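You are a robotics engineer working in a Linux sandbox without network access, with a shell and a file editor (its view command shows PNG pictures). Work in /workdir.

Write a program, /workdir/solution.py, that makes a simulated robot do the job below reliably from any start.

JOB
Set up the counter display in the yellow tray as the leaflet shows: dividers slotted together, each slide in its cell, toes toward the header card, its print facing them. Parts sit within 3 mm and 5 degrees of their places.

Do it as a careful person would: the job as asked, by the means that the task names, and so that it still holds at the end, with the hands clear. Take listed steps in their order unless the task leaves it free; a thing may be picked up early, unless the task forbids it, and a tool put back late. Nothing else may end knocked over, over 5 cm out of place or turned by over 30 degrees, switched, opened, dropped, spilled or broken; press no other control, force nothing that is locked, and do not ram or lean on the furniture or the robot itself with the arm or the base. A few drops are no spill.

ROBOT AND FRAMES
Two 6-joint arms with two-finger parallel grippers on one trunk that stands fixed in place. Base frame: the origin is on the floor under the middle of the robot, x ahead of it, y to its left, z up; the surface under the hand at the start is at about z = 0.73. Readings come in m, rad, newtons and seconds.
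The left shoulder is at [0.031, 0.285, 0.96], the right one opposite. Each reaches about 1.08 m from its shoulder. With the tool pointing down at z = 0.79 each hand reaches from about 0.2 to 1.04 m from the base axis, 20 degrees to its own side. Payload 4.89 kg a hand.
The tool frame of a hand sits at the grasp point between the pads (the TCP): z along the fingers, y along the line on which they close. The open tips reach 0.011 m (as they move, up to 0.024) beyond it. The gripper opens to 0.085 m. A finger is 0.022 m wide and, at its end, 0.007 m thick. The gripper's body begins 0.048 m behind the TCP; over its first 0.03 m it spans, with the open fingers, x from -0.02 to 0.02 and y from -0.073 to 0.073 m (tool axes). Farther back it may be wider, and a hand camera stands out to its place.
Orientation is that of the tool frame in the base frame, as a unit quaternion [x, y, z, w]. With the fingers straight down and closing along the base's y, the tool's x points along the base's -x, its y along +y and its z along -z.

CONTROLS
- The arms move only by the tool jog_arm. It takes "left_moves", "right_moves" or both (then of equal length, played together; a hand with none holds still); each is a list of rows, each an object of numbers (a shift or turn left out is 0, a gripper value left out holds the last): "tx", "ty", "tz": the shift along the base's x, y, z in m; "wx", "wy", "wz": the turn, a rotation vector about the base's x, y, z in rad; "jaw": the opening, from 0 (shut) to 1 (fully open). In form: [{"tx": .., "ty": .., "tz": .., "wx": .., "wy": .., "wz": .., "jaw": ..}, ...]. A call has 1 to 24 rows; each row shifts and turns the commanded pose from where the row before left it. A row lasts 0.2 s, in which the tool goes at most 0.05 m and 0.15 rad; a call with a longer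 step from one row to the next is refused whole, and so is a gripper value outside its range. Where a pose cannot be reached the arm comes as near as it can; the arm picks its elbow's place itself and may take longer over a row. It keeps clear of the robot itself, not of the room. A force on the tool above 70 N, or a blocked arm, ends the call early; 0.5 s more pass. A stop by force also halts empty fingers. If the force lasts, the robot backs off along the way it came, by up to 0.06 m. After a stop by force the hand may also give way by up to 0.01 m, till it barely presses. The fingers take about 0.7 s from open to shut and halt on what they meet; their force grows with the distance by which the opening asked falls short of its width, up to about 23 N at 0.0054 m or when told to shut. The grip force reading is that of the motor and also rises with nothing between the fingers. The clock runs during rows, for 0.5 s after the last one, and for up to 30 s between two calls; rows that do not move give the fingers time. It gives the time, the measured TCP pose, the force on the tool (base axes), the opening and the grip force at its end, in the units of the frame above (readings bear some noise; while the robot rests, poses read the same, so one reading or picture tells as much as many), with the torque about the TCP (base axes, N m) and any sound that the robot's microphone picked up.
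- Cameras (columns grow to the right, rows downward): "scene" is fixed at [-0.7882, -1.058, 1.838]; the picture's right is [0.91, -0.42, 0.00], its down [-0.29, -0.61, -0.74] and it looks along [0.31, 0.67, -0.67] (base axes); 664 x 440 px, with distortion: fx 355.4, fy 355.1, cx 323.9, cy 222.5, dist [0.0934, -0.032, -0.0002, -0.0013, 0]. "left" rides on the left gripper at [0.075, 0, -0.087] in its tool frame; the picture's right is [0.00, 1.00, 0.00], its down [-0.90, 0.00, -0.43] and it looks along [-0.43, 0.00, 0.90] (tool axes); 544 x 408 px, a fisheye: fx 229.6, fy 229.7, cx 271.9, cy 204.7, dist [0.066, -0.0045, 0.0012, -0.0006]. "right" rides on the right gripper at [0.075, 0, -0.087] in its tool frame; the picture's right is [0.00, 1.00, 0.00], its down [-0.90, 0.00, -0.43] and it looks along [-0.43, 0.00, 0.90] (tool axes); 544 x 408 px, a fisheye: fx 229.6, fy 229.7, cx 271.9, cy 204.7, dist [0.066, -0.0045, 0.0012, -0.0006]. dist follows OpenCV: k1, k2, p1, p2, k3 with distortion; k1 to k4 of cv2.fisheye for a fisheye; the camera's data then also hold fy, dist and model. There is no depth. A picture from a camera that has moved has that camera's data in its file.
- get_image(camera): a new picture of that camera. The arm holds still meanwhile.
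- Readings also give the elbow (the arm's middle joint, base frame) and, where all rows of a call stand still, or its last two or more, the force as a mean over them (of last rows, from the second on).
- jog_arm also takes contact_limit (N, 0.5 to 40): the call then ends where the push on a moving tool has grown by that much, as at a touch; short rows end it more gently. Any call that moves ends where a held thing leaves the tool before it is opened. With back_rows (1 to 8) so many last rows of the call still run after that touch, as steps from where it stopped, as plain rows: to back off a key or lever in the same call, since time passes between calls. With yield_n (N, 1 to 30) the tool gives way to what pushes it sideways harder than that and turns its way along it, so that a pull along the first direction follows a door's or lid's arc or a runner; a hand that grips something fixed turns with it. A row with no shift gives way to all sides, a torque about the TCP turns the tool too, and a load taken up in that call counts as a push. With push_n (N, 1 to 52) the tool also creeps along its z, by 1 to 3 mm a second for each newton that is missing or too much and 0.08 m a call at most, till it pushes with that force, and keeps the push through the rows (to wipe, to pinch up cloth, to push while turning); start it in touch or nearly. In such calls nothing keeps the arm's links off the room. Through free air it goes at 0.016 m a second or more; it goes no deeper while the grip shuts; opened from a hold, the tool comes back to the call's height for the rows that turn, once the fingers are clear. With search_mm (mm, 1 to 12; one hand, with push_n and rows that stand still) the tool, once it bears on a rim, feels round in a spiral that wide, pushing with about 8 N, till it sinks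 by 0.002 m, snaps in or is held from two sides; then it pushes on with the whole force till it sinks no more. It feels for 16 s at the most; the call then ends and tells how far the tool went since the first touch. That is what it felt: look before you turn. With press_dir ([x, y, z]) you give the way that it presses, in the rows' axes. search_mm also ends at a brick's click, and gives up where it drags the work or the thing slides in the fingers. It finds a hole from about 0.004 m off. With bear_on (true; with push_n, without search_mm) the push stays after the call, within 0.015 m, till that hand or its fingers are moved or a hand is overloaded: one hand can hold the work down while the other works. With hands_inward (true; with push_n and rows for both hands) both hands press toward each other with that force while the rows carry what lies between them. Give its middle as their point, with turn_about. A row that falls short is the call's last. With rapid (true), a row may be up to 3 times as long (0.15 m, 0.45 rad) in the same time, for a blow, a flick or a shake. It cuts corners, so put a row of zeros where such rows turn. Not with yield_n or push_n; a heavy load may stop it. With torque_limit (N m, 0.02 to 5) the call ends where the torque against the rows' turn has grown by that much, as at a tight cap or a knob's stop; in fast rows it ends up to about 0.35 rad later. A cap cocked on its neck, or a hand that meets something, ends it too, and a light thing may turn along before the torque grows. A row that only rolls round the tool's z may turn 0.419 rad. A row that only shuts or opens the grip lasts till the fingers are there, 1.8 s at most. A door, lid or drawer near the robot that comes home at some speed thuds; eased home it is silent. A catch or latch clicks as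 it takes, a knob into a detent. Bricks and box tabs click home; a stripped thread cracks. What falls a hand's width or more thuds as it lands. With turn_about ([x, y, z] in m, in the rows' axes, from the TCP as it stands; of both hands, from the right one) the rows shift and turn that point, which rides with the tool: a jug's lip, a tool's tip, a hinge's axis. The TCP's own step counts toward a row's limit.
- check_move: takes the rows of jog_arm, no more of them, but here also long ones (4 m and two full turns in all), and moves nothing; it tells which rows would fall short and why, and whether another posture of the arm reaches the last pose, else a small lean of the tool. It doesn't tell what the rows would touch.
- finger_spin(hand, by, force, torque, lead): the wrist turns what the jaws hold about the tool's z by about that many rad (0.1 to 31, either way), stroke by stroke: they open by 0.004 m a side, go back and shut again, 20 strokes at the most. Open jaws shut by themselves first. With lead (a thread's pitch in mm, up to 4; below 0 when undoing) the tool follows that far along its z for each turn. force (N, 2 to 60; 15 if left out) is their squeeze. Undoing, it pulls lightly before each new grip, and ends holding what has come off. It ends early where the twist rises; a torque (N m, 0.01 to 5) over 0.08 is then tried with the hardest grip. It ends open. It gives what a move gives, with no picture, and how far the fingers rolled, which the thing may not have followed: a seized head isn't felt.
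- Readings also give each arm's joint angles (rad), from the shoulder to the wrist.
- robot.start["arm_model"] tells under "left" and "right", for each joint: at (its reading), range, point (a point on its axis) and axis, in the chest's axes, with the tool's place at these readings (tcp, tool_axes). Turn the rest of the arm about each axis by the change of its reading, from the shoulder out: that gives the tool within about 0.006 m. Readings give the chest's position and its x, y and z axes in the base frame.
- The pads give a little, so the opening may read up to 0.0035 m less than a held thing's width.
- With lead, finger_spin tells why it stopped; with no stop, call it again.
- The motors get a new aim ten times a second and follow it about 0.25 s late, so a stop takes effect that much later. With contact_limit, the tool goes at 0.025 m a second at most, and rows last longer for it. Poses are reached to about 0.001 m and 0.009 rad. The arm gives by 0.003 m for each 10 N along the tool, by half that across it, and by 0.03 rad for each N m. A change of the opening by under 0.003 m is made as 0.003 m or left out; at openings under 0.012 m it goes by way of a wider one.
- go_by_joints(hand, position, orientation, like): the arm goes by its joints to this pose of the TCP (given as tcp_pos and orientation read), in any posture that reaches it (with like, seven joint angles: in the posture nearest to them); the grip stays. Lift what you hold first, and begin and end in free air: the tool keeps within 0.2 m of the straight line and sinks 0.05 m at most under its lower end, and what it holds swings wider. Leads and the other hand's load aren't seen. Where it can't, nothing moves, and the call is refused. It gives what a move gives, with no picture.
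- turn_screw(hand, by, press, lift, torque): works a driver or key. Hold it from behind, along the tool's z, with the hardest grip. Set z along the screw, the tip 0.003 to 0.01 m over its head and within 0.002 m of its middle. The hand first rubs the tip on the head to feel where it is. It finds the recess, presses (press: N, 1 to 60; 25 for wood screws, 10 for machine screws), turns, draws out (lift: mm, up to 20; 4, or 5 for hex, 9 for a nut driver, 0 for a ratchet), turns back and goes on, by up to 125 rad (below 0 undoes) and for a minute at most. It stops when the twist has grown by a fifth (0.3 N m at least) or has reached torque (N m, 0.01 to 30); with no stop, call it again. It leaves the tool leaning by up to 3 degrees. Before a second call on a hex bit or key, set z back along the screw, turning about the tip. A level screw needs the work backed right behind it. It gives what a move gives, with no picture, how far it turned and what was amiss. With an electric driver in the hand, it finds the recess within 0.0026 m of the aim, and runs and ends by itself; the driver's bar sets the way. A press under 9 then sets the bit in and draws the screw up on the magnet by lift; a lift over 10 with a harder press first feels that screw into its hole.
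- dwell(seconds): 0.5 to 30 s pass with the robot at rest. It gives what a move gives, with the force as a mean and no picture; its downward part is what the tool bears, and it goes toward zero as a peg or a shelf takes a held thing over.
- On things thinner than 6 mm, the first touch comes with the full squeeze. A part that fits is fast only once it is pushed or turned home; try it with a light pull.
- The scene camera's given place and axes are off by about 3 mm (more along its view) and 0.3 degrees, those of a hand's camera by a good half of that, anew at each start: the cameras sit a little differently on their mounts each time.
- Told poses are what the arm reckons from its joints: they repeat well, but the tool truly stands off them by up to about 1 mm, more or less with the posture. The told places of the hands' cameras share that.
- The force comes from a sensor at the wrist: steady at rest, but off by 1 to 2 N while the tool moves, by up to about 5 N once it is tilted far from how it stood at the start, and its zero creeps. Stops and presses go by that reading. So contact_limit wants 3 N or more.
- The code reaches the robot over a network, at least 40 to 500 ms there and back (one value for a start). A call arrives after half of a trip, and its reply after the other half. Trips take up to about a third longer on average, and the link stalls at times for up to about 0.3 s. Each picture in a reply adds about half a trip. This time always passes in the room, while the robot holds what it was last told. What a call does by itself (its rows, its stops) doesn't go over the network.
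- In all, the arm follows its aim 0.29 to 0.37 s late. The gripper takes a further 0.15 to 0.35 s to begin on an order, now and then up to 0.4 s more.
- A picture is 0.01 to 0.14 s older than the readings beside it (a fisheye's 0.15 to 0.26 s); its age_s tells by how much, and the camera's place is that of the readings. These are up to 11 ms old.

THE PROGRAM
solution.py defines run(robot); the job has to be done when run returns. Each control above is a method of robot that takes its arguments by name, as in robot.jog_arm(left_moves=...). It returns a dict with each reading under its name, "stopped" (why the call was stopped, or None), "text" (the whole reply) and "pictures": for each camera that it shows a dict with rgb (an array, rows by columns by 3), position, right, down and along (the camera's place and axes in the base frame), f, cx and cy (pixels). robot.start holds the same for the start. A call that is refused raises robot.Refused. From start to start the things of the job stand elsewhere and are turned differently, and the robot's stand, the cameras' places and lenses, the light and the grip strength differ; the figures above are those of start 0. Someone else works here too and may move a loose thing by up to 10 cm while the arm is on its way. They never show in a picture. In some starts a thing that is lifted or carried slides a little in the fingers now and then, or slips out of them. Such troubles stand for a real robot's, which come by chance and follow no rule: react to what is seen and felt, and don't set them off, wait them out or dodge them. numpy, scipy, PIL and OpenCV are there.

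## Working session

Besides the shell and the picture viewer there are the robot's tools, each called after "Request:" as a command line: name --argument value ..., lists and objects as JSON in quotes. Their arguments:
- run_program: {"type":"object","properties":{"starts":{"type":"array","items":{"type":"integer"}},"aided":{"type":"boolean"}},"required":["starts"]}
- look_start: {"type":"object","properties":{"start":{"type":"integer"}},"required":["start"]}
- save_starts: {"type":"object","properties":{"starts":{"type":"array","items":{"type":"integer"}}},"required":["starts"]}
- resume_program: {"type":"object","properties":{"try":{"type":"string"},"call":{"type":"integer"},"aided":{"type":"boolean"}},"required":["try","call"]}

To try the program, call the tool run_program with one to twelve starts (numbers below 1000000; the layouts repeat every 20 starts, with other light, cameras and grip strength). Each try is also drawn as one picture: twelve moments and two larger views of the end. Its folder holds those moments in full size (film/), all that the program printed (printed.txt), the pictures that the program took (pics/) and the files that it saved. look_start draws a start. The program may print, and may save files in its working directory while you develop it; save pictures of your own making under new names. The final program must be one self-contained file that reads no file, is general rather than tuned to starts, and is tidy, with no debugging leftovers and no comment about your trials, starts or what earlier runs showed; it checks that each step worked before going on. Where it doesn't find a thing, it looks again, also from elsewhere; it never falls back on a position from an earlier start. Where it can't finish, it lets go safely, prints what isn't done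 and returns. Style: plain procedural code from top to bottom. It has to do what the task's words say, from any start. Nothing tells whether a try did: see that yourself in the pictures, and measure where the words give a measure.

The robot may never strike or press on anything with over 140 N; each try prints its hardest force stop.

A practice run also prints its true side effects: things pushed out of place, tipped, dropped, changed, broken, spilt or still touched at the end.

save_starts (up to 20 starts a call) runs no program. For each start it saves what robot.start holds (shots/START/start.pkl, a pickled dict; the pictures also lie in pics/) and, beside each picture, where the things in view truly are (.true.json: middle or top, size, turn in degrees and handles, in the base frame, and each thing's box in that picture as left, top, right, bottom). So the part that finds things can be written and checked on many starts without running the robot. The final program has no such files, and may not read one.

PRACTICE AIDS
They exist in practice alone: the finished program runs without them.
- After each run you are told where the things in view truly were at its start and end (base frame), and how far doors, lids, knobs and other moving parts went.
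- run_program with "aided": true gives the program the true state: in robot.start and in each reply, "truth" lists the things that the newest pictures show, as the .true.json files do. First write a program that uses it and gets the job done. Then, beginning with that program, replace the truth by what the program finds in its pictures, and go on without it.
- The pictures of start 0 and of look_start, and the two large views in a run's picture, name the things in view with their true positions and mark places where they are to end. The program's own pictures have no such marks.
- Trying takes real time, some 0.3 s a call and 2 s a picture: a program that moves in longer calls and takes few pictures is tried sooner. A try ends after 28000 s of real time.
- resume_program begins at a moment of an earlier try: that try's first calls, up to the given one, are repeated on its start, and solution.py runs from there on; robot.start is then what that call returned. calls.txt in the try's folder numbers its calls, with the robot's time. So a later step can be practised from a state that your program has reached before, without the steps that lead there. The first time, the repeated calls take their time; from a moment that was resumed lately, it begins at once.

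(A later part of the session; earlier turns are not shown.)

```bash
cd /workdir; cat src/g_cards.py
```

```text
# ---------------------------------------------------------------- taking the cards

def find_stand(w):
    park(w, "right")
    for x, y, yaw in ((0.03, 0.2, 90), (-0.1, 0.3, 0), (0.1, 0.25, 90), (0.05, 0.35, 90), (-0.1, 0.42, 0)):
        view = look_from(w, "left", camera_over(w.tray, (x, y, 0.33), yaw, -5))
        stand = search_stand(view, w.slots)
        if stand is not None:
            w.stand = stand
            return view
    raise Trouble("the card stand was not found")


def see_stand(w, view):
    stand, share = fit_pose([view], w.stand, stand_model(w.slots), flat(0.004, 1.5))
    if share < 0.55:
        raise Trouble("the card stand is not where it was")
    w.stand = stand


def header_grip(places):
    """The most upright grip on the header card with which the left arm reaches these places well, or None."""
    grips = [tool((-along, 0, HEADER_HIGH - 0.003), lean=lean)
             for along, lean in ((0, 0), (0, 15), (0, 30), (0.04, 30))]
    spare = [min(slack("left", shifted(place @ grip, 0.06 * Z)) for place in places) for grip in grips]
    return grips[np.argmax(np.minimum(spare, 2 * SPARE))] if max(spare) > SPARE else None


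def top_grip(kind, place):
    """The tool's pose in a card's frame for setting it into this place."""
    if kind != "header":
        return tool((0 if kind == "cross" else -0.022, 0, DIVIDER_HIGH + 0.005))
    grip = header_grip([place])
    if grip is None:
        raise Trouble("the header card's slot is out of reach")
    return grip


def take_from_stand(w, kind, place):
    view = find_stand(w)
    forward = inverse(w.stand) @ facing(w.stand)
    slot, grip, opening = HEADER_SLOT, top_grip(kind, place), 0.016
    if kind == "header":
        grip, opening = header_grip([w.stand @ in_stand(slot) @ forward, place @ forward]), 0.035
        if grip is None:
            raise Trouble("the header card is out of reach")
    elif kind == "cross":
        slot = max(w.slots, key=lambda slot: notch_depth(view, w.stand @ in_stand(slot)))
    else:
        slot = w.slots[0]
    if slot == STAND_SLOTS[-1]:
        grip = tool((0.008 - LENGTH[kind] / 2, 0, DIVIDER_HIGH + 0.008), lean=28)

    def target(lift):
        return shifted(w.stand @ in_stand(slot) @ forward @ grip, lift * Z)

    travel(w, "left", within_reach("left", raised(target(0.05), TABLE + 0.19)), opening=opening)
    see_stand(w, look(w, "left"))
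    move(w, "left", target(0.04), pace=0.025)
    see_stand(w, look(w, "left"))
    move(w, "left", target(0.03), pace=0.01)
    if feel(w, "left", target(0)) > 0.004:
        raise Trouble("the fingers met something above the card")
    grasp(w, "left", 0, (0, 2 * CARD))
    w.card = kind
    take_hold(w, "left", forward @ grip)
    w.slots = [other for other in w.slots if other != slot]
    lift_card(w)


def lift_card(w):
    """Raises the card until it is clear of the tray, and of the header card if that stands in its way."""
    corners = [(side * LENGTH[w.card] / 2, 0, z) for side in (1, -1) for z in (0, HIGH[w.card])]
    lowest = placed(w.spot, corners)[:, 2].min()
    clear = TABLE + (0.16 if w.card != "header" and w.stand[0, 0] < 0 else 0.068)
    move(w, "left", shifted(w.at["left"], max(0.03, clear - lowest) * Z), pace=0.008)


def held(w, card):
    """The tool pose that brings the held card to this pose."""
    if not w.holds[w.hand]:
        raise Trouble("the card slipped out of the fingers")
    return card @ w.grip


def watch_from(w, spot, yaw):
    """Brings the right camera to where it sees a card over this spot, looking along this yaw of the tray."""
    post = pose((*spot[:2], TABLE), yaw_of(facing(w.tray)) + yaw) @ camera_at((-0.28, 0, 0.22), lean=38)
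    travel(w, "right", post, opening=JAW_SPAN)


def watch_place(w, place):
    spot = (w.tray @ place)[:3, 3]
    if w.card == "long":
        watch_from(w, spot, 100)
    elif spot[0] < w.tray[0, 3] - 0.1:
        watch_from(w, spot, 125)
    else:
        watch_from(w, spot, np.degrees(np.arccos(min(1, (spot[0] - 0.29) / 0.28))))


def see_card(w):
    """Finds how the card lies in the left fingers. Gives the tray's pose in the same picture."""
    view = look(w, "right")
    tray, share = fit_tray(view, w.tray)
    if share < 0.3:
        raise Trouble("the tray is not where it was")
    fingers, model = tray @ inverse(w.tray) @ w.at["left"], card_model(w.card)

    def fitted(slip, pivot):
        def card_at(values):
            return fingers @ pose(values[:3] + slip * X, pitch=values[3] + pivot) @ inverse(w.grip)

        card = card_at(fit(lambda values: [(view, card_at(values), model)], [0.005, 0.0003, 0.005, 4], (8, 4, 2, 2)))
        return card, agreement(view, card, model)

    card, share = fitted(0, 0)
    if share < 0.75:
        card, share = best_of(fitted(slip, pivot) for slip in (-0.012, 0, 0.012) for pivot in range(-24, 25, 6))
    if share < 0.55:
        raise Trouble("the card was not seen in the fingers")
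    w.grip = inverse(right_way_up([view], w.card, card)) @ fingers
    return tray


# ---------------------------------------------------------------- picking up a fallen card

def other_cards(w):
    """The kinds and poses of the cards that stand in the tray or in the stand."""
    cards = [(kind, w.tray @ place) for kind, place in w.cards]
    cards += [("long", w.stand @ in_stand(slot)) for slot in w.slots]
    return cards + [("header", w.stand @ in_stand(HEADER_SLOT))] * (w.card != "header")


def find_fallen_card(w):
    """Looks for the card from a row of places across it, since a wall may hide it from one side."""
    others = [card for _, card in other_cards(w)]
    posts = ((-0.2, 0.24, 15), (-0.1, 0.28, 0), (0, 0.3, -15), (0.1, 0.3, -30), (0.2, 0.3, -40))
    for turn in (0, 50, -50):
        near = pose((*w.spot[:2, 3], TABLE), yaw_of(w.spot) + turn)
        across = pose(near[:3, 3], (yaw_of(near) + 135) % 180 - 45)
        views = [look_from(w, "left", across @ camera_at((x, 0, z), lean=lean)) for x, z, lean in posts]
        card, share = best_of(search_card(views[first:first + 3], w.card, near, others) for first in range(3))
        if share > 0.6:
            return right_way_up(views, w.card, card)
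    raise Trouble("the fallen card was not found")


def obstacles(w):
    """Boxes round all that stands near a fallen card; each is a frame, half its length and width, and its top."""
    boxes = [(w.tray, (2, 2, 0)), (w.tray, (TRAY_X, TRAY_Y, 0.047 if w.done else FLOOR)),
             (w.stand, (0.11, STAND_Y, STAND_BASE))]
    for side in (1, -1):
        boxes += [(w.tray @ pose(side * 0.148 * X), (0.0055, TRAY_Y, BACK_RIM if side > 0 else RIM)),
                  (w.tray @ pose(side * 0.136 * Y), (TRAY_X, 0.0035, RIM)),
                  (w.stand @ pose(side * 0.095 * X), (0.01, STAND_Y, STAND_RAIL))]
    return boxes + [(card, (LENGTH[kind] / 2, HIGH[kind] / 12, HIGH[kind])) for kind, card in other_cards(w)]


def room_for_hand(boxes, target, opening, shut, way):
    """How near a hand comes to each of these boxes as it goes to this pose, shuts there, and moves on by this way."""
    def outline(half):
        corners = [(0.011, half, 0.021), (0.011, half + 0.007, 0.021), (0.011, half + 0.014, 0.009),
                   (0.011, half + 0.014, -0.016), (0.014, half + 0.031, -0.024), (0.02, 0.066, -0.07),
                   (0.04, 0.066, -0.1)]
        profile = np.concatenate([np.linspace(a, b, 6) for a, b in zip(corners, corners[1:])])
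        return np.concatenate([profile * (x, y, 1) for x in (-1, 0, 1) for y in (-1, 1)]
                              + [CAMERA + 0.022 * np.array(list(product((-1, 0, 1), repeat=3)))])

    points = [outline(opening / 2) - back * Z for back in (0, 0.02, 0.04)]
    points = placed(target, np.concatenate(points + [outline(shut / 2), outline((opening + shut) / 4)]))
    points = np.concatenate([points + part * way for part in np.linspace(0, 1, 1 + int(np.linalg.norm(way) / 0.008))])
    local = np.array([placed(inverse(frame), points) for frame, _ in boxes])
    local[..., :2] = np.abs(local[..., :2])
    return (local - np.array([size for _, size in boxes])[:, None]).max(axis=2).min(axis=1)


def best_approach(w, options, way=0):
    """Of these options (tool pose, opening, opening when shut, dislike, ...), the best that has room and has not
    failed yet; or None. The wide header card leaves little choice, so for it the hand may graze a box."""
    boxes, choices = obstacles(w), []
    for option in options:
        target, opening, shut, dislike = option[:4]
        if (tilt_of(target) > 118 and abs(heading(target)) < 140 and slack("left", shifted(target, 0.1 * Z)) > SPARE
                and not any(np.all(np.less(gap(target, missed), (0.015, 10))) for missed in w.missed)):
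            room = room_for_hand(boxes, target, opening, shut, way)
            if room.min() > (-0.0025 if w.card == "header" else 0):
                cramped = np.sum(0.004 - room[room < 0.004])
                choices.append((dislike + (180 - tilt_of(target)) / 2 + 8000 * cramped, option))
    return min(choices, key=lambda choice: choice[0], default=(0, None))[1]


def card_grips(kind, card):
    """Ways to take a card, by its faces or across its edges; each ends with the grip that results once the
    fingers have turned the card square to them. An upright card may stand in a slot, and must not be turned."""
    end = LENGTH[kind] / 2 - 0.015
    spots = [*product((-0.1, -0.033, 0.033, 0.1), (-28, 0, 28)), (-end, 28), (-end, 0), (end, 0), (end, -28)]
    for (along, lean), yaw, side in product(spots, (0, 180), (1, -1)):
        middle = pose((along, 0, HIGH[kind] / 2))
        hand = pose(pitch=-lean) @ tool((0, 0, 0), yaw)
        dislike = 100 * abs(along) + abs(lean) / 4
        for askew, deep in product(range(-45, 46, 15) if abs(card[2, 2]) < 0.96 else [0], (0.01, 0.004)):
            rim = middle @ pose(roll=90 - 90 * side) @ pose((HIGH[kind] / 2 - deep) * Z)
            before, after = (rim @ pose(roll=roll) @ hand @ pose(-0.014 * Z) for roll in (askew, 0))
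            yield (card @ before, 0.018 + abs(askew) * 0.0003, CARD,
                   dislike + abs(askew) + 10 * (side < 0) + 20 * (deep < 0.01), after)
        if kind != "header":
            pinch = middle @ pose(roll=90 * side) @ hand @ pose(-0.021 * Z)
            yield card @ pinch, DIVIDER_HIGH + 0.011, DIVIDER_HIGH, dislike + 20, pinch


def reach_for_card(w, target, opening, beyond):
    """Brings the left fingers to this pose, and gently a little beyond. Gives the empty hand's load."""
    w.missed.append(target)
    ready = target @ pose(-0.035 * Z)
    travel(w, "left", within_reach("left", raised(ready, TABLE + 0.19)), opening=opening)
    move(w, "left", ready, pace=0.005, contact_limit=4)
    empty = w.load["left"]
    if feel(w, "left", target @ pose(beyond * Z), 3, 0.002) > 0.004 + 2 * beyond:
        raise Trouble("the fingers met something beside the card")
    return empty


def take_fallen_card(w, target, opening, shut, grip):
    """Lifts the card, and lets it down again if the load or the fingers' opening shows that more comes along."""
    empty = reach_for_card(w, target, opening, 0.003 * (shut > CARD))
    grasp(w, "left", 0, (shut - 0.005, shut + 0.003 if shut > CARD else opening - 0.004))
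    take_hold(w, "left", grip)
    taken = w.at["left"]
    lift_card(w)
    if w.load["left"] > empty + 2.7 or w.width["left"] > shut + 0.0015:
        feel(w, "left", taken)
        let_go(w, "left", w.width["left"] + 0.012)
        raise Trouble("something else came up with the card")
    w.missed = []


def card_touches(kind, card, level, lengthwise):
    """Ways to move a card with the shut fingers: from on top of it or, lengthwise, from behind its far end."""
    high = HIGH[kind] / 2
    ups = (-0.008, 0, 0.008) if abs(card[2, 2]) < 0.96 else [np.sign(card[2, 2]) * high]
    spots = [(placed(card, (along, 0, high + up)), 100 + 1000 * abs(up) + 50 * abs(along))
             for along, up in product((-0.13, -0.07, 0, 0.07, 0.13), ups)]
    if lengthwise:
        spots += [(placed(level, (LENGTH[kind] / 2 + 0.02, aside, lift)), 1000 * abs(aside))
                  for aside, lift in product(np.arange(-4, 5) * 0.004, (0, 0.004))]
    for (spot, dislike), roll, yaw, lean in product(spots, (-25, -12, 0, 12, 25), (-90, 0, 90), (0, 25)):
        target = pose(spot + 0.002 * Z, yaw_of(level), -lean, roll) @ tool((0, 0, 0), yaw) @ pose(-0.021 * Z)
        yield target, 0, 0, dislike


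def draw_card_out(w, card):
    """Moves a card that leaves no room for a grip: on the tray's floor away from the wall, and elsewhere toward the
    robot, until its end stands out beyond the tray."""
    middle = placed(card, HIGH[w.card] / 2 * Z)
    level, inward = facing(pose((*middle[:2], TABLE), yaw_of(card))), (w.tray[:3, 3] - middle) * (1, 1, 0)
    lengthwise = np.linalg.norm(inward) > TRAY_Y or middle[2] > TABLE + 0.025
    along, across, _ = inward @ level[:3, :3]
    way = level[:3, :3] @ (-max(0.05, 0.08 - along) * X if lengthwise else 0.04 * np.sign(across) * Y)
    touch = best_approach(w, card_touches(w.card, card, level, lengthwise), way)
    if touch is None:
        w.missed = []
        raise Trouble("the card lies so that it cannot be taken")
    reach_for_card(w, touch[0], 0, 0.006)
    jog(w, "left", steps_to(w.at["left"], shifted(w.at["left"], way), 0.004), push_n=4, press_dir=[0, 0, -1])
    move(w, "left", w.at["left"] @ pose(-0.04 * Z), pace=0.01)
    w.spot, w.missed = shifted(card, way), []
    look_at_tray(w)


def fallen_home(w, card, place):
    if tilt_of(card) > 5 or gap(card, w.tray @ place)[0] > 0.012:
        return False
    park(w, "left")
    watch_place(w, place)
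    view = look(w, "right")
    park(w, "right")
    return seated(view, w.card, fit_tray(view, w.tray)[0] @ place)


def trued(kind, card):
    """A card that is seen nearly flat on the table lies flat. A divider that is seen nearly upright stands in a slot."""
    middle, top = pose(HIGH[kind] / 2 * Z), pose(HIGH[kind] * Z)
    x, y, z = (card @ middle)[:3, 3]
    if abs(card[2, 1]) > 0.98 and z < TABLE + 0.004:
        return pose((x, y, TABLE + CARD / 2), yaw_of(card), roll=90 * np.sign(card[2, 1])) @ inverse(middle)
    if kind != "header" and tilt_of(card) < 22:
        return card @ top @ pose(roll=-np.degrees(np.arcsin(card[2, 1]))) @ inverse(top)
    return card


def retake_card(w, place):
    """Takes up the card that has left the fingers, unless it has fallen home."""
    for _ in range(3):
        card = w.spot = trued(w.card, find_fallen_card(w))
        if fallen_home(w, card, place):
            return
        choice = best_approach(w, card_grips(w.card, card))
        if choice is not None:
            return take_fallen_card(w, *choice[:3], choice[4])
        draw_card_out(w, card)
    raise Trouble("the card could not be freed")


def presenting(w, middle, yaw):
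    """The left tool's pose, from above and with this heading, that holds the card level with its middle here."""
    grip = pose(-HIGH[w.card] / 2 * Z) @ w.grip
    level = pose(roll=-np.degrees(np.arctan2(grip[1, 2], -grip[2, 2]))) @ grip
    return pose(middle, yaw - heading(level)) @ level


def pass_to_right(w):
    """The right hand takes the card by its near end, with the fingers along it."""
    half, middle = LENGTH[w.card] / 2, pose(HIGH[w.card] / 2 * Z)
    over_tray = w.tray[:3, 3] + (0.068 + HIGH[w.card] / 2) * Z
    move(w, "left", shifted(w.at["left"], (over_tray - (w.spot @ middle)[:3, 3]) * (1, 1, 0)), pace=0.03)
    move(w, "left", presenting(w, over_tray, yaw_of(facing(w.tray))), pace=0.02)
    watch_from(w, over_tray, 100)
    see_card(w)
    park(w, "right")
    centre, yaw = placed(PASSING, half * X), yaw_of(PASSING)
    turn = 0 if presenting(w, (0, 0, 0), 0)[0, 3] > -0.04 else -180
    route = [presenting(w, centre, swing) for swing in np.linspace(0, yaw + turn, 5)]
    move(w, "left", *route, PASSING @ pose(roll=20) @ inverse(PASSING) @ route[-1], pace=0.03)
    card = w.spot @ middle
    end = card @ pose(yaw=0 if card[:3, 0] @ PASSING[:3, 0] > 0 else 180) @ tool((0.002 - half, 0, 0), lean=90)
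    move(w, "right", PASSING @ tool(-0.06 * X, lean=90), end @ pose(-0.06 * Z), opening=0.03)
    if not w.holds["left"] or feel(w, "right", end) > 0.004:
        raise Trouble("the right fingers missed the card's end")
    grasp(w, "right", 0, (0, 2 * CARD))
    take_hold(w, "right", inverse(w.spot) @ w.at["right"])
    set_jaws(w, "left", w.width["left"] + 0.026)
    move(w, "left", within_reach("left", w.at["left"] @ pose(-0.07 * Z)), pace=0.02)


def pass_to_left(w, place):
    """The right hand rolls the card upright, and the left one takes it by its upper edge."""
    backward = w.grip[0, 3] > 0
    card = PASSING @ pose((LENGTH[w.card] / 2, 0, -HIGH[w.card] / 2), 180 * backward)
    move(w, "right", held(w, card), pace=0.02)
    grip = pose(yaw=180 * (backward and w.card != "header")) @ top_grip(w.card, place)
    travel(w, "left", shifted(w.spot @ grip, 0.05 * Z), max(w.at["left"][2, 3], TABLE + 0.4), opening=0.03)
    if not w.holds["right"] or feel(w, "left", w.spot @ grip) > 0.004:
        raise Trouble("the left fingers missed the card")
    grasp(w, "left", 0, (0, 2 * CARD))
    take_hold(w, "left", grip)
    set_jaws(w, "right", 0.03)
    move(w, "right", w.at["right"] @ pose(-0.07 * Z), pace=0.02)
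    park(w, "right")


# ---------------------------------------------------------------- setting the cards

def holding(w, place):
    return held(w, w.tray @ place)


def move_card(w, *places, **options):
    move(w, "left", *[holding(w, place) for place in places], **options)


def line_up(w, place):
    """Brings the held card to a place, and corrects it until both its ends are true."""
    ends = np.outer((0.14, -0.14), X)
    for _ in range(4):
        move_card(w, place, pace=0.005, contact_limit=5)
        if np.abs(placed(w.at["left"] @ inverse(w.grip), ends) - placed(w.tray @ place, ends))[:, :2].max() < 0.0005:
            break


def ease_down(w, depth, way):
    """Lowers the held card by this depth. Where it catches, it is worked to and fro along this way."""
    start = w.at["left"]
    for aside in (0, 0, 0.0015, -0.0015, 0.003, -0.003):
        if aside:
            move(w, "left", shifted(w.at["left"], 0.001 * Z + way * (aside - way @ (w.at["left"] - start)[:3, 3])))
        if feel(w, "left", shifted(w.at["left"], (start[2, 3] - depth - w.at["left"][2, 3]) * Z), 4, 0.002) < 0.002:
            return
        if not w.holds["left"]:
            break
    raise Trouble("the card did not enter its slot")


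def lower_cross(w, place):
    """Enters the slot at the lower end of the tilted card, then swings the other end into its own."""
    def end_at(along, lift, pitch):
        half = LENGTH["cross"] / 2
        return place @ pose((half + along, 0, lift), pitch=pitch) @ pose(-half * X)

    line_up(w, end_at(-0.0015, 0.042, 4))
    ease_down(w, 0.018, w.tray[:3, 0])
    move_card(w, end_at(0.0005, 0.024, 4), end_at(0.0015, 0.024, 0), pace=0.002)
    ease_down(w, 0.013, w.tray[:3, 0])


def lower_long(w, place):
    """Enters the slots with the card a little toward the back, where there is room, then slides it to the front."""
    line_up(w, shifted(place, (0.0015, 0, 0.042)))
    ease_down(w, 0.021, w.tray[:3, 1])
    move(w, "left", shifted(w.at["left"], -0.003 * w.tray[:3, 0]), pace=0.0005)
    ease_down(w, 0.01, w.tray[:3, 0])


def lower_header(w, place):
    """Lays the card's foot against the high back wall, which guides it into the slot."""
    line_up(w, shifted(place, (-0.006, 0, 0.042)))
    move(w, "left", shifted(w.at["left"], 0.0085 * w.tray[:3, 0]), pace=0.002)
    ease_down(w, 0.016, w.tray[:3, 1])
    if feel(w, "left", holding(w, shifted(place, (0.0005, 0, 0.002))), 5) > 0.004:
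        raise Trouble("the header card stuck on its way down")


def as_held(w, place):
    """The place, turned half round for a divider if that suits the left hand; None if the grip is unfit for it."""
    places = [place] if w.card == "header" else [place, place @ pose(yaw=180)]
    place = min(places, key=lambda way: abs(wrapped(heading(holding(w, way)) + 45)))
    target = holding(w, shifted(place, 0.058 * Z))
    return place if w.hand == "left" and tilt_of(target) > 140 and slack("left", target) > 0 else None


def insert_card(w, place):
    """Sets the held card into its place while the right camera watches, and checks that it is home."""
    above = shifted(place, (-0.007, 0, 0.058) if w.card == "header" else (0, 0, 0.052))
    move(w, "left", shifted(w.at["left"], (w.tray - w.spot)[:3, 3] * (1, 1, 0)), pace=0.03)
    move_card(w, pose((0, 0, FLOOR + 0.064), yaw_of(place)), shifted(above, 0.006 * Z), pace=0.03)
    see_tray(w, look(w, "left"))
    watch_place(w, place)
    tray = see_card(w)
    if as_held(w, place) is None:
        raise Trouble("the card is held askew")
    move_card(w, above, pace=0.01)
    {"cross": lower_cross, "long": lower_long, "header": lower_header}[w.card](w, place)
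    let_go(w, "left", 0.03 if w.card == "header" else 0.014, 0.05)
    view = look(w, "right")
    if not seated(view, w.card, (tray if w.card == "header" else fit_tray(view, tray)[0]) @ place):
        raise Trouble("the card is not seated")


def set_card(w, kind, place):
    if w.card is None:
        take_from_stand(w, kind, w.tray @ place)
    elif not w.holds[w.hand]:
        retake_card(w, place)
        if w.done and w.holds["left"]:
            check_slides_meanwhile(w)
    if w.holds[w.hand]:
        if as_held(w, place) is None:
            if w.hand == "left":
                pass_to_right(w)
            pass_to_left(w, w.tray @ place)
        if as_held(w, place) is None:
            raise Trouble("the card's place is out of reach")
        insert_card(w, as_held(w, place))
    w.cards.append((kind, place))
    w.card = None
    park(w, "right")
```

```bash
cd /workdir; cat src/f_tray.py src/i_run.py
```

```text
# ---------------------------------------------------------------- finding and shifting the tray

def find_tray(w, hand):
    """Looks for the tray where it was, even if a fallen card hides one of its walls, and then all over the table."""
    for x, y in ((0.6, 0.05), (0.7, 0.12), (0.55, -0.05)):
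        view = look_from(w, hand, camera_at((x, y, TABLE + 0.4)))
        tray, share = (None, 0) if w.tray is None else fit_tray(view, w.tray, (14, 8, 4, 2))
        if share < 0.42:
            tray = search_tray(view)
        if tray is not None:
            w.tray = tray
            return
    raise Trouble("the tray was not found")


def see_tray(w, view):
    tray, share = fit_tray(view, w.tray)
    if share < 0.33:
        raise Trouble("the tray is not where it was")
    w.tray = tray


def look_at_tray(w):
    """Measures the tray from above with the left camera, and gives the picture."""
    park(w, "right")
    view = look_from(w, "left", camera_over(w.tray, (0, 0, 0.33), 0, -20))
    see_tray(w, view)
    return view


def calibrate(w, hand):
    """Finds how this hand's camera sits on its mount."""
    park(w, OTHER[hand])
    if w.tray is None:
        find_tray(w, hand)
    places = (((-0.03, 0, 0.30), 0, -10), ((0, -0.03, 0.29), 90, -10),
              ((-0.22, 0, 0.22), 0, 25), ((0, 0.03, 0.29), -90, -10))
    views = [look_from(w, hand, camera_over(w.tray, *place)) for place in places]
    mount, tray, share = fit_mount(views, w.tray)
    if share < 0.65:
        raise Trouble("the pictures of the tray do not agree")
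    w.mount[hand], w.tray = mount, tray


def shift_tray(w, distance):
    """Slides the tray toward the robot by its near wall, or away by its left one. Held so, it does not judder."""
    hold = tool((-0.03, TRAY_Y - 0.0035, RIM + 0.008))
    if distance < 0:
        hold = tool((0.0045 - TRAY_X, -CELL_Y / 2, RIM + 0.008), 90)
    look_at_tray(w)
    front = facing(w.tray)
    travel(w, "left", front @ shifted(hold, 0.04 * Z), pace=0.03, opening=0.024)
    if feel(w, "left", front @ hold) > 0.004:
        raise Trouble("the fingers met something beside the tray's wall")
    grasp(w, "left", 0, (0.002, 0.015))
    short = feel(w, "left", shifted(w.at["left"], distance * front[:3, 0]), 12)
    moved = distance - np.sign(distance) * short
    w.tray, w.offset = shifted(w.tray, moved * front[:3, 0]), w.offset + moved
    let_go(w, "left", 0.022)
    look_at_tray(w)
    if short > 0.01:
        raise Trouble("the tray did not slide all the way")


def all_in_reach(tray):
    header = tray @ HEADER_PLACE
    cells = [tray @ cell_of(colour, foot) for colour in HUES for foot in SIDE]
    return header_grip([header]) is not None and slide_grip(cells) is not None


def draw_tray_near(w):
    """Draws the tray toward the robot if an arm would not reach all its places."""
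    for _ in range(3):
        toward = -facing(w.tray)[:3, 0]
        pulls = [pull for pull in np.arange(0, 0.22, 0.003)
                 if all_in_reach(shifted(w.tray, (pull - 0.006) * toward))]
        if not pulls:
            break
        if pulls[0] == 0:
            return
        shift_tray(w, -pulls[0] - 0.006)
    raise Trouble("the tray is out of reach")


def put_tray_back(w):
    if w.offset < -0.02:
        shift_tray(w, -w.offset)


# ---------------------------------------------------------------- the job

def check_display(w):
    """Looks at the whole display once more, with both cameras, since the fingers may hide a part from one."""
    parts = [(f"the {colour} {foot} slide", cell_of(colour, foot), slide_model(TINT[colour]))
             for colour, foot in w.done]
    parts += [(f"a {kind} divider", place, top_model(0.12)) for kind, place in w.cards if kind != "header"]
    for hand, y, yaw in (("left", 0, 0), ("right", -0.1, -90)):
        park(w, OTHER[hand])
        view = look_from(w, hand, camera_over(w.tray, (0, y, 0.33), yaw, -20))
        see_tray(w, view)
        fits = [fit_pose([view], w.tray @ place, model, flat(0.002, 2), (3, 2, 2)) for _, place, model in parts]
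        parts = [part for part, (seen, share) in zip(parts, fits)
                 if share < 0.5 or gap(seen, w.tray @ part[1])[0] > 0.003]
        if not parts:
            return
    raise Trouble(f"{parts[0][0]} is not seen in its place")


def set_down(w, hand):
    """Lowers what a hand holds until it rests on something, or the forearm nears the table, and lets go."""
    lowest = TABLE + (0.025 if tilt_of(w.at[hand]) > 115 else 0.19)
    feel(w, hand, shifted(w.at[hand], (lowest - w.at[hand][2, 3]) * Z), 3)
    let_go(w, hand, w.width[hand] + 0.026)


def start_afresh(w):
    """Draws both hands back and finds the tray again."""
    if w.slide and w.holds[w.hand]:
        set_down(w, w.hand)
    if w.card and w.holds["right"]:
        take_hold(w, "right", inverse(w.spot) @ w.at["right"])
        set_jaws(w, "left", JAW_SPAN)
        return move(w, "left", within_reach("left", raised(w.at["left"], TABLE + 0.4)), pace=0.02)
    for hand in ("right", "left"):
        park(w, hand)
    hand = "right" if w.holds["left"] else "left"
    find_tray(w, hand)
    park(w, hand)


def persist(w, step, *arguments):
    for tries_left in reversed(range(TRIES)):
        try:
            if tries_left < TRIES - 1:
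                start_afresh(w)
            return step(w, *arguments)
        except (Trouble, w.robot.Refused) as trouble:
            if not tries_left:
                raise
            print(f"Trying again: {trouble}.")


def clear_hands(w):
    """Leaves anything that is still held on the tray, and draws the hands back."""
    for hand in sorted(("right", "left"), key=w.holds.get):
        try:
            if w.holds[hand]:
                travel(w, hand, shifted(w.at[hand], w.tray[:3, 3] + 0.22 * Z - w.at[hand][:3, 3]))
                set_down(w, hand)
            park(w, hand)
        except (Trouble, w.robot.Refused) as trouble:
            print(f"The {hand} hand is not clear: {trouble}.")


def run(robot):
    w = SimpleNamespace(
        robot=robot, at={}, width={}, load={}, holds=dict.fromkeys(SIDE, False),     # the newest readings
        mount={hand: np.zeros(6) for hand in SIDE},                         # errors of the cameras' mounts
        tray=None, offset=0.0, stand=None, slots=list(STAND_SLOTS),         # slots that still hold a divider
        card=None, slide=None,                                              # the thing in work
        hand="right", grip=np.eye(4), spot=None,                            # how it is held, and where it was last
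        missed=[], cards=[], done=[])                                       # failed grips; the cards and slides set
    note(w, robot.start)
    steps = [(f"calibrating the {hand} camera", calibrate, hand) for hand in ("right", "left")]
    steps += [("bringing the tray within reach", draw_tray_near),
              ("the cross divider", set_card, "cross", pose((CROSS_X, 0, FLOOR), 90))]
    steps += [("a long divider", set_card, "long", pose((CROSS_X, y, FLOOR))) for y in (-CELL_Y, 0, CELL_Y)]
    steps += [("keeping the tray within reach", draw_tray_near)]
    steps += [(f"the {colour} slides", set_pair, colour) for colour in HUES]
    steps += [("checking the slides", check_slides), ("the header card", set_card, "header", HEADER_PLACE),
              ("putting the tray back", put_tray_back), ("the last check", check_display)]
    for number, (_, *step) in enumerate(steps):
        try:
            persist(w, *step)
        except (Trouble, robot.Refused) as trouble:
            print(f"Stopped: {trouble}. Not done: {', '.join(name for name, *_ in steps[number:])}.")
            break
    clear_hands(w)
```

```bash
cd /workdir; cat src/e_arms.py src/b_vision.py
```

```text
# ---------------------------------------------------------------- moving and looking
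# The work's state w holds the robot, its newest readings and what has been found.

def note(w, reply):
    """Takes in the readings. A thing that has left the fingers lies a little way back along their path."""
    for hand in SIDE:
        before, held_before = w.at.get(hand), w.holds[hand]
        w.at[hand] = pose(reply[hand + "_tcp_pos"])
        w.at[hand][:3, :3] = Rotation.from_quat(reply[hand + "_orientation"]).as_matrix()
        w.width[hand], w.load[hand] = reply[hand + "_grip_width"], -reply[hand + "_contact_force"][2]
        w.holds[hand] = w.width[hand] > 0.001 and reply[hand + "_finger_force"] > 2
        if held_before and hand == w.hand:
            back = (before - w.at[hand])[:3, 3] * (not w.holds[hand])
            w.spot = shifted(w.at[hand], back * 0.05 / max(np.linalg.norm(back), 0.05)) @ inverse(w.grip)


def jog(w, hand, steps, opening=None, **options):
    """Plays steps (shift and rotation vector) and lets the arm settle. Tells why it stopped early, if it did."""
    rows = [dict(zip(("tx", "ty", "tz", "wx", "wy", "wz"), map(float, step))) for step in steps]
    rows += [{"tz": 0.0} for _ in range(2)]
    if opening is not None:
        rows[0]["jaw"] = float(opening / JAW_SPAN)
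    for first in range(0, len(rows), 24):
        reply = w.robot.jog_arm(**{hand + "_moves": rows[first:first + 24]}, **options)
        note(w, reply)
        if reply["stopped"] or "out of reach" in reply["text"]:
            break
    return reply["stopped"]


def heading(frame):
    """The yaw of a tool pose."""
    return np.degrees(np.arctan2(-frame[0, 1], frame[1, 1]))


def between(start, end, part):
    """A tool pose part of the way to another; the yaw never passes the wrist's dead end at 180 degrees."""
    spin = heading(end) - heading(start) if min(tilt_of(start), tilt_of(end)) > 110 else 0
    rest = Rotation.from_matrix((pose(yaw=-spin) @ end @ inverse(start))[:3, :3]).as_rotvec()
    frame = pose(yaw=spin * part) @ step_pose(np.r_[0, 0, 0, rest * part]) @ start
    frame[:3, 3] = start[:3, 3] + part * (end[:3, 3] - start[:3, 3])
    return frame


def steps_to(start, end, pace):
    """Even steps between two tool poses."""
    turn = np.radians(2 * gap(start, between(start, end, 0.5))[1])
    count = int(max(gap(start, end)[0] / pace, turn / min(0.13, pace * 5))) + 1
    frames = [between(start, end, part) for part in np.linspace(0, 1, count + 1)]
    return [np.r_[after[:3, 3] - before[:3, 3], Rotation.from_matrix((after @ inverse(before))[:3, :3]).as_rotvec()]
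            for before, after in zip(frames, frames[1:])]


def move(w, hand, *targets, pace=0.04, opening=None, **options):
    """Moves the tool through these poses; it is a trouble if it does not get there."""
    route = [w.at[hand], *targets]
    steps = [step for start, end in zip(route, route[1:]) for step in steps_to(start, end, pace)]
    stopped = jog(w, hand, steps, opening, **options)
    distance, angle = gap(w.at[hand], targets[-1])
    if stopped or distance > 0.005 or angle > 2:
        raise Trouble(f"the {hand} hand did not get to its place ({stopped or 'out of reach'})")


def feel(w, hand, target, force=4, pace=0.004):
    """Moves the tool gently toward a pose until it touches. Gives the distance that is left."""
    jog(w, hand, steps_to(w.at[hand], target, pace), contact_limit=force)
    return gap(w.at[hand], target)[0]


def set_jaws(w, hand, opening):
    jog(w, hand, [np.zeros(6)], opening)


def grasp(w, hand, opening, widths):
    """Shuts the fingers to this opening, and checks that they hold something within these widths."""
    before = w.width[hand]
    for _ in range(2):
        stopped = jog(w, hand, [np.zeros(6)], opening)
        if not stopped and w.holds[hand] and widths[0] < w.width[hand] < widths[1]:
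            return
    set_jaws(w, hand, before)
    raise Trouble(f"the {hand} fingers did not get hold")


def take_hold(w, hand, grip):
    """Notes which hand has the thing in work, and the tool's pose in that thing's frame."""
    w.hand, w.grip, w.spot = hand, grip, w.at[hand] @ inverse(grip)


def let_go(w, hand, opening, lift=0.04):
    set_jaws(w, hand, opening)
    move(w, hand, shifted(w.at[hand], lift * Z), pace=0.02)


def slack(hand, target):
    """How much farther the arm could stretch than it must for this tool pose."""
    wrist = target[:3, 3] - 0.242 * target[:3, 2] - (0.06, 0.42 * SIDE[hand], 0.96)
    azimuth = np.arctan2(wrist[1], wrist[0]) + SIDE[hand] * np.arcsin(0.127 / max(np.hypot(*wrist[:2]), 0.2))
    ahead = np.array([np.cos(azimuth), np.sin(azimuth), 0])
    link = np.cross(target[:3, 2], np.cross(Z, ahead))
    joint = wrist - 0.1 * link / np.linalg.norm(link)
    return 0.817 - np.hypot(joint @ ahead, joint[2])


def within_reach(hand, target):
    """The pose itself, or one nearer to the arm if it is too far away."""
    toward = np.array([0.06 - target[0, 3], 0.42 * SIDE[hand] - target[1, 3], 0])
    while slack(hand, target) < SPARE:
        target = shifted(target, 0.005 * toward / np.linalg.norm(toward))
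    return target


def raised(frame, height):
    return shifted(frame, max(0, height - frame[2, 3]) * Z)


def travel(w, hand, target, height=TABLE + 0.19, **options):
    """Goes up to this height, across, and down to the target."""
    start, end = raised(w.at[hand], height), raised(target, height)
    parts = np.linspace(0, 1, 2 + int(abs(heading(end) - heading(start)) / 30))
    route = [raised(w.at[hand], min(height, w.at[hand][2, 3] + 0.06))] + [between(start, end, part) for part in parts]
    move(w, hand, *[within_reach(hand, post) for post in route], target, **options)


def park(w, hand):
    place = tool((0.45, 0.45 * SIDE[hand], TABLE + (0.35 if w.holds[hand] else 0.27)))
    if gap(w.at[hand], place)[0] > 0.01:
        travel(w, hand, place)


def camera_at(at, yaw=0.0, lean=0.0):
    """The tool pose that puts the hand's camera at this point."""
    return tool(at, yaw, lean) @ pose(-CAMERA)


def look(w, hand):
    return make_view(w.robot.get_image(camera=hand)["pictures"][hand], w.mount[hand])


def look_from(w, hand, target, height=TABLE + 0.19):
    travel(w, hand, within_reach(hand, target), height, opening=None if w.holds[hand] else JAW_SPAN)
    return look(w, hand)


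def facing(frame):
    """The frame, turned half round if need be so that its x points away from the robot."""
    return frame if frame[0, 0] >= 0 else frame @ pose(yaw=180)


def camera_over(frame, at, yaw=0.0, lean=0.0):
    """As camera_at, but relative to a thing's frame as the robot faces it."""
    return facing(frame) @ camera_at(at, yaw, lean)

# ---------------------------------------------------------------- pictures

def make_view(picture, mount):
    """A white-balanced picture with its camera's pose, its overexposed level and a mask of what shows the room."""
    told = np.eye(4)
    told[:3, :3] = np.column_stack([picture["right"], picture["down"], picture["along"]])
    told[:3, :3] = Rotation.from_matrix(told[:3, :3]).as_matrix()
    told[:3, 3] = picture["position"]
    rgb = np.asarray(picture["rgb"], np.float32)
    smooth = cv2.GaussianBlur(rgb, (0, 0), 1.0)
    high, low = smooth.max(2), smooth.min(2)
    bright = np.percentile(high, 90)
    grey = (high - low < 0.2 * high) & (high > 0.5 * bright) & (high < 250)
    white = np.median(smooth[grey], axis=0) if grey.sum() > 500 else np.ones(3, np.float32)
    dark = np.uint8((high < 0.3 * bright) & (high - low < 0.1 * bright))
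    dark = cv2.morphologyEx(dark, cv2.MORPH_OPEN, np.ones((5, 5), np.uint8))
    gain = np.float32(white.mean() / white / bright)
    return {"rgb": rgb * gain, "glare": 255 * gain.min(), "told": told, "pose": told @ step_pose(mount),
            "clear": 1 - cv2.dilate(dark, np.ones((9, 9), np.uint8)),
            "focal": np.array([picture["f"], picture["fy"]]), "centre": np.array([picture["cx"], picture["cy"]]),
            "lens": np.asarray(picture["dist"], float)}


def project(view, points):
    local = (np.asarray(points, float) - view["pose"][:3, 3]) @ view["pose"][:3, :3]
    radius = np.hypot(local[..., 0], local[..., 1]) + 1e-12
    angle = np.arctan2(radius, local[..., 2])
    bent = angle * np.polyval(np.r_[view["lens"][::-1], 1.0], np.minimum(angle, 1.5) ** 2)
    return view["centre"] + view["focal"] * local[..., :2] * (bent / radius)[..., None]


def sample(image, pixels):
    """The image's values at an array of pixels; 0 outside."""
    grid = np.asarray(pixels, np.float32).reshape(len(pixels), -1, 2)
    values = cv2.remap(image, grid, None, cv2.INTER_NEAREST if image.dtype == np.uint8 else cv2.INTER_LINEAR)
    return values.reshape(pixels.shape[:-1] + image.shape[2:])


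def plan_view(view, frame, half_x, half_y, cell):
    """The picture as it falls on the xy plane of a frame (rows along x), its mask, and the points."""
    x, y = np.meshgrid(np.arange(-half_x, half_x + cell / 2, cell), np.arange(-half_y, half_y + cell / 2, cell),
                       indexing="ij")
    points = placed(frame, np.stack([x, y, np.zeros_like(x)], -1))
    pixels = project(view, points)
    return sample(view["rgb"], pixels), sample(view["clear"], pixels) > 0, points


def hue_and_saturation(rgb):
    hsv = cv2.cvtColor(cv2.GaussianBlur(rgb, (0, 0), 0.8), cv2.COLOR_RGB2HSV)
    return hsv[..., 0], hsv[..., 1]


def blobs(mask, least):
    """The connected parts of a mask that have at least so many cells, largest first."""
    count, labels, stats, _ = cv2.connectedComponentsWithStats(mask.astype(np.uint8))
    order = sorted(range(1, count), key=lambda k: -stats[k, cv2.CC_STAT_AREA])
    return [labels == k for k in order if stats[k, cv2.CC_STAT_AREA] >= least]


# ---------------------------------------------------------------- fitting models to edges
# A model is an array of edge points; each has its place, the edge's direction, the direction
# toward its brighter side, and the mix of red, green and blue in which that side is brighter
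# (with the mix ANY, every change of colour counts).

def edge(start, end, toward, mix, spacing=0.006):
    start, end = np.array(start, float), np.array(end, float)
    length = np.linalg.norm(end - start)
    count = max(1, int(length / spacing))
    return np.array([[start + (end - start) * (k + 0.5) / count, (end - start) / length, toward, mix]
                     for k in range(count)], float)


def find_edges(view, frame, model, reach):
    """Searches across each model edge. Gives the pixel found, the normal there, its contrast, and
    whether the place is in sight at all."""
    points = placed(frame, model[:, 0])
    pixels = project(view, points)
    along = project(view, points + 1e-3 * model[:, 1] @ frame[:3, :3].T) - pixels
    along /= np.linalg.norm(along, axis=1, keepdims=True) + 1e-12
    across = along[:, ::-1] * [1, -1]
    toward = project(view, points + 1e-3 * model[:, 2] @ frame[:3, :3].T) - pixels
    across *= np.sign(np.sum(across * toward, axis=1, keepdims=True))
    offsets = np.arange(-reach - 1.5, reach + 1.51, 0.25)
    grid = (pixels[:, None, None] + offsets[:, None, None] * across[:, None, None]
            + np.arange(-2, 3)[:, None] * along[:, None, None])
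    profile = sample(view["rgb"], grid).mean(axis=2)
    change, middle = profile[:, 6:] - profile[:, :-6], offsets[3:-3]
    rise = np.where(model[:, 3].any(axis=1, keepdims=True), np.einsum("nsc,nc->ns", change, model[:, 3]),
                    np.linalg.norm(change, axis=2) / 2)
    peak = np.zeros(rise.shape, bool)
    peak[:, 3:-3] = (rise[:, 3:-3] >= rise[:, 2:-4]) & (rise[:, 3:-3] > rise[:, 4:-2])
    best = np.clip(np.argmax(np.where(peak, rise, 0) / (1 + (middle / reach) ** 2), axis=1), 3, len(middle) - 4)
    rows = np.arange(len(model))
    before, top, after = rise[rows, best - 3], rise[rows, best], rise[rows, best + 3]
    offset = middle[best] + np.clip(0.375 * (after - before) / np.maximum(2 * top - before - after, 1e-6), -0.4, 0.4)
    found = pixels + offset[:, None] * across
    in_sight = sample(view["clear"], pixels[:, None] + np.array([-2.0, 2.0])[:, None] * across[:, None]).all(axis=1)
    return found, across, np.where(peak[rows, best] & in_sight, top, 0), in_sight


def agreement(view, frame, model):
    """The share of a model's visible edge points that lie on an edge in the picture."""
    model = model(view, frame) if callable(model) else model
    found, across, contrast, in_sight = find_edges(view, frame, model, 2)
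    miss = np.sum((project(view, placed(frame, model[:, 0])) - found) * across, axis=1)
    return np.sum((np.abs(miss) < 1.2) & (contrast > 0.025)) / max(in_sight.sum(), 25)


def fit(arrange, spread, reaches):
    """Finds the parameters (zero at first, with this spread) for which the models lie on the pictures' edges.
    arrange(parameters) lists (view, frame, model); a model may be a function of view and frame."""
    spread = np.asarray(spread, float)
    scaled = np.zeros(len(spread))
    for reach in reaches:
        scene = arrange(scaled * spread)
        models = [model(view, frame) if callable(model) else model for view, frame, model in scene]
        finds = [find_edges(view, frame, model, reach) for (view, frame, _), model in zip(scene, models)]
        weight = np.clip((np.concatenate([found[2] for found in finds]) - 0.015) / 0.06, 0, 1)

        def cost(values):
            miss = np.concatenate([np.sum((project(view, placed(frame, model[:, 0])) - found[0]) * found[1], axis=1)
                                   for (view, frame, _), model, found in zip(arrange(values * spread), models, finds)])
            return np.r_[weight * np.sign(miss) * np.sqrt(np.log1p((miss / max(0.4, reach / 5)) ** 2)), values]

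        scaled = least_squares(cost, scaled, max_nfev=25, xtol=1e-5, ftol=1e-5).x
    return scaled * spread


def fit_pose(views, frame, model, spread, reaches=(6, 4, 2, 2)):
    """Fits one model; gives its pose and agreement. The spread holds shifts and turns in its frame; 0 fixes one."""
    spread = np.r_[spread[:3], np.radians(spread[3:])]
    free = np.eye(6)[spread > 0]
    values = fit(lambda v: [(view, frame @ step_pose(v @ free), model) for view in views], spread[spread > 0], reaches)
    frame = frame @ step_pose(values @ free)
    return frame, np.mean([agreement(view, frame, model) for view in views])


def best_of(fits):
    return max(fits, key=lambda found: found[1], default=(None, 0))


def flat(shift, turn):
    """The spread of a thing that lies on a level surface."""
    return np.array([shift, shift, 0, 0, 0, turn])


# ---------------------------------------------------------------- the tray

def tray_model(view, frame):
    """The tray's outline as a camera sees it, and the inner edges of its rim."""
    x, y, _ = placed(inverse(frame), view["pose"][:3, 3])
    inner_y, inner_front, inner_back = TRAY_Y - WALL - LINER, WALL + LINER - TRAY_X, TRAY_X - WALL - 2 * LINER
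    edges = [edge((TRAY_X - WALL, -0.134, BACK_RIM), (TRAY_X - WALL, 0.134, BACK_RIM), X, LIGHT)]
    for side in (1, -1):
        z = 0.0007 if side * y > TRAY_Y else RIM
        edges.append(edge((-0.148, side * TRAY_Y, z), (0.135, side * TRAY_Y, z), -side * Y, YELLOW))
        z = 0.0007 if side * x > TRAY_X else BACK_RIM if side > 0 else RIM
        edges.append(edge((side * TRAY_X, -0.134, z), (side * TRAY_X, 0.134, z), -side * X, YELLOW))
        for a, b in ((-0.142, -0.012), (0.008, 0.138)):
            edges.append(edge((a, side * inner_y, RIM), (b, side * inner_y, RIM), side * Y, LIGHT))
        for a, b in ((0.01 * side, 0.058 * side), (0.076 * side, 0.128 * side)):
            edges.append(edge((inner_front, a, RIM), (inner_front, b, RIM), -X, LIGHT))
            edges.append(edge((inner_back, a, RIM), (inner_back, b, RIM), X, LIGHT))
    return np.concatenate(edges)


def fit_tray(view, guess, reaches=(6, 4, 2, 2)):
    """The tray's pose near a guess, and the lesser agreement of its lengthwise and its crosswise edges."""
    tray, _ = fit_pose([view], guess, tray_model, flat(0.01, 3), reaches)
    model = tray_model(view, tray)
    lengthwise = np.abs(model[:, 1, 0]) > 0.5
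    return tray, min(agreement(view, tray, model[lengthwise]), agreement(view, tray, model[~lengthwise]))


def search_tray(view):
    """The tray's pose from a picture that shows all or most of it, or None."""
    cell = 0.003
    rgb, clear, points = plan_view(view, pose((0.7, 0.0, TABLE + RIM)), 0.45, 0.6, cell)
    hue, saturation = hue_and_saturation(rgb)
    yellow = ((hue > 39) & (hue < 68) & (saturation > 0.3) & clear).astype(np.uint8)
    yellow = cv2.morphologyEx(yellow, cv2.MORPH_CLOSE, np.ones((7, 7), np.uint8))
    for blob in blobs(yellow, 0.02 / cell ** 2)[:1]:
        middle, _, angle = cv2.minAreaRect(points[blob][:, :2].astype(np.float32))
        fits = [fit_tray(view, pose((*middle, TABLE), angle + turn), (14, 8, 4, 2)) for turn in (0, 90, 180, 270)]
        tray, share = best_of(fits)
        if share > 0.55:
            return tray
    return None


def fit_mount(views, tray):
    """How a camera really sits on its hand, from pictures of the tray taken with the hand turned about."""
    def arrange(values):
        frame = tray @ pose((values[0], values[1], 0), values[2])
        return [(dict(view, pose=view["told"] @ step_pose(values[3:])), frame, tray_model) for view in views]

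    values = fit(arrange, [0.01, 0.01, 3] + [0.002] * 3 + [0.003] * 3, (12, 8, 4, 2, 2))
    return values[3:], arrange(values)[0][1], min(agreement(*part) for part in arrange(values))
```

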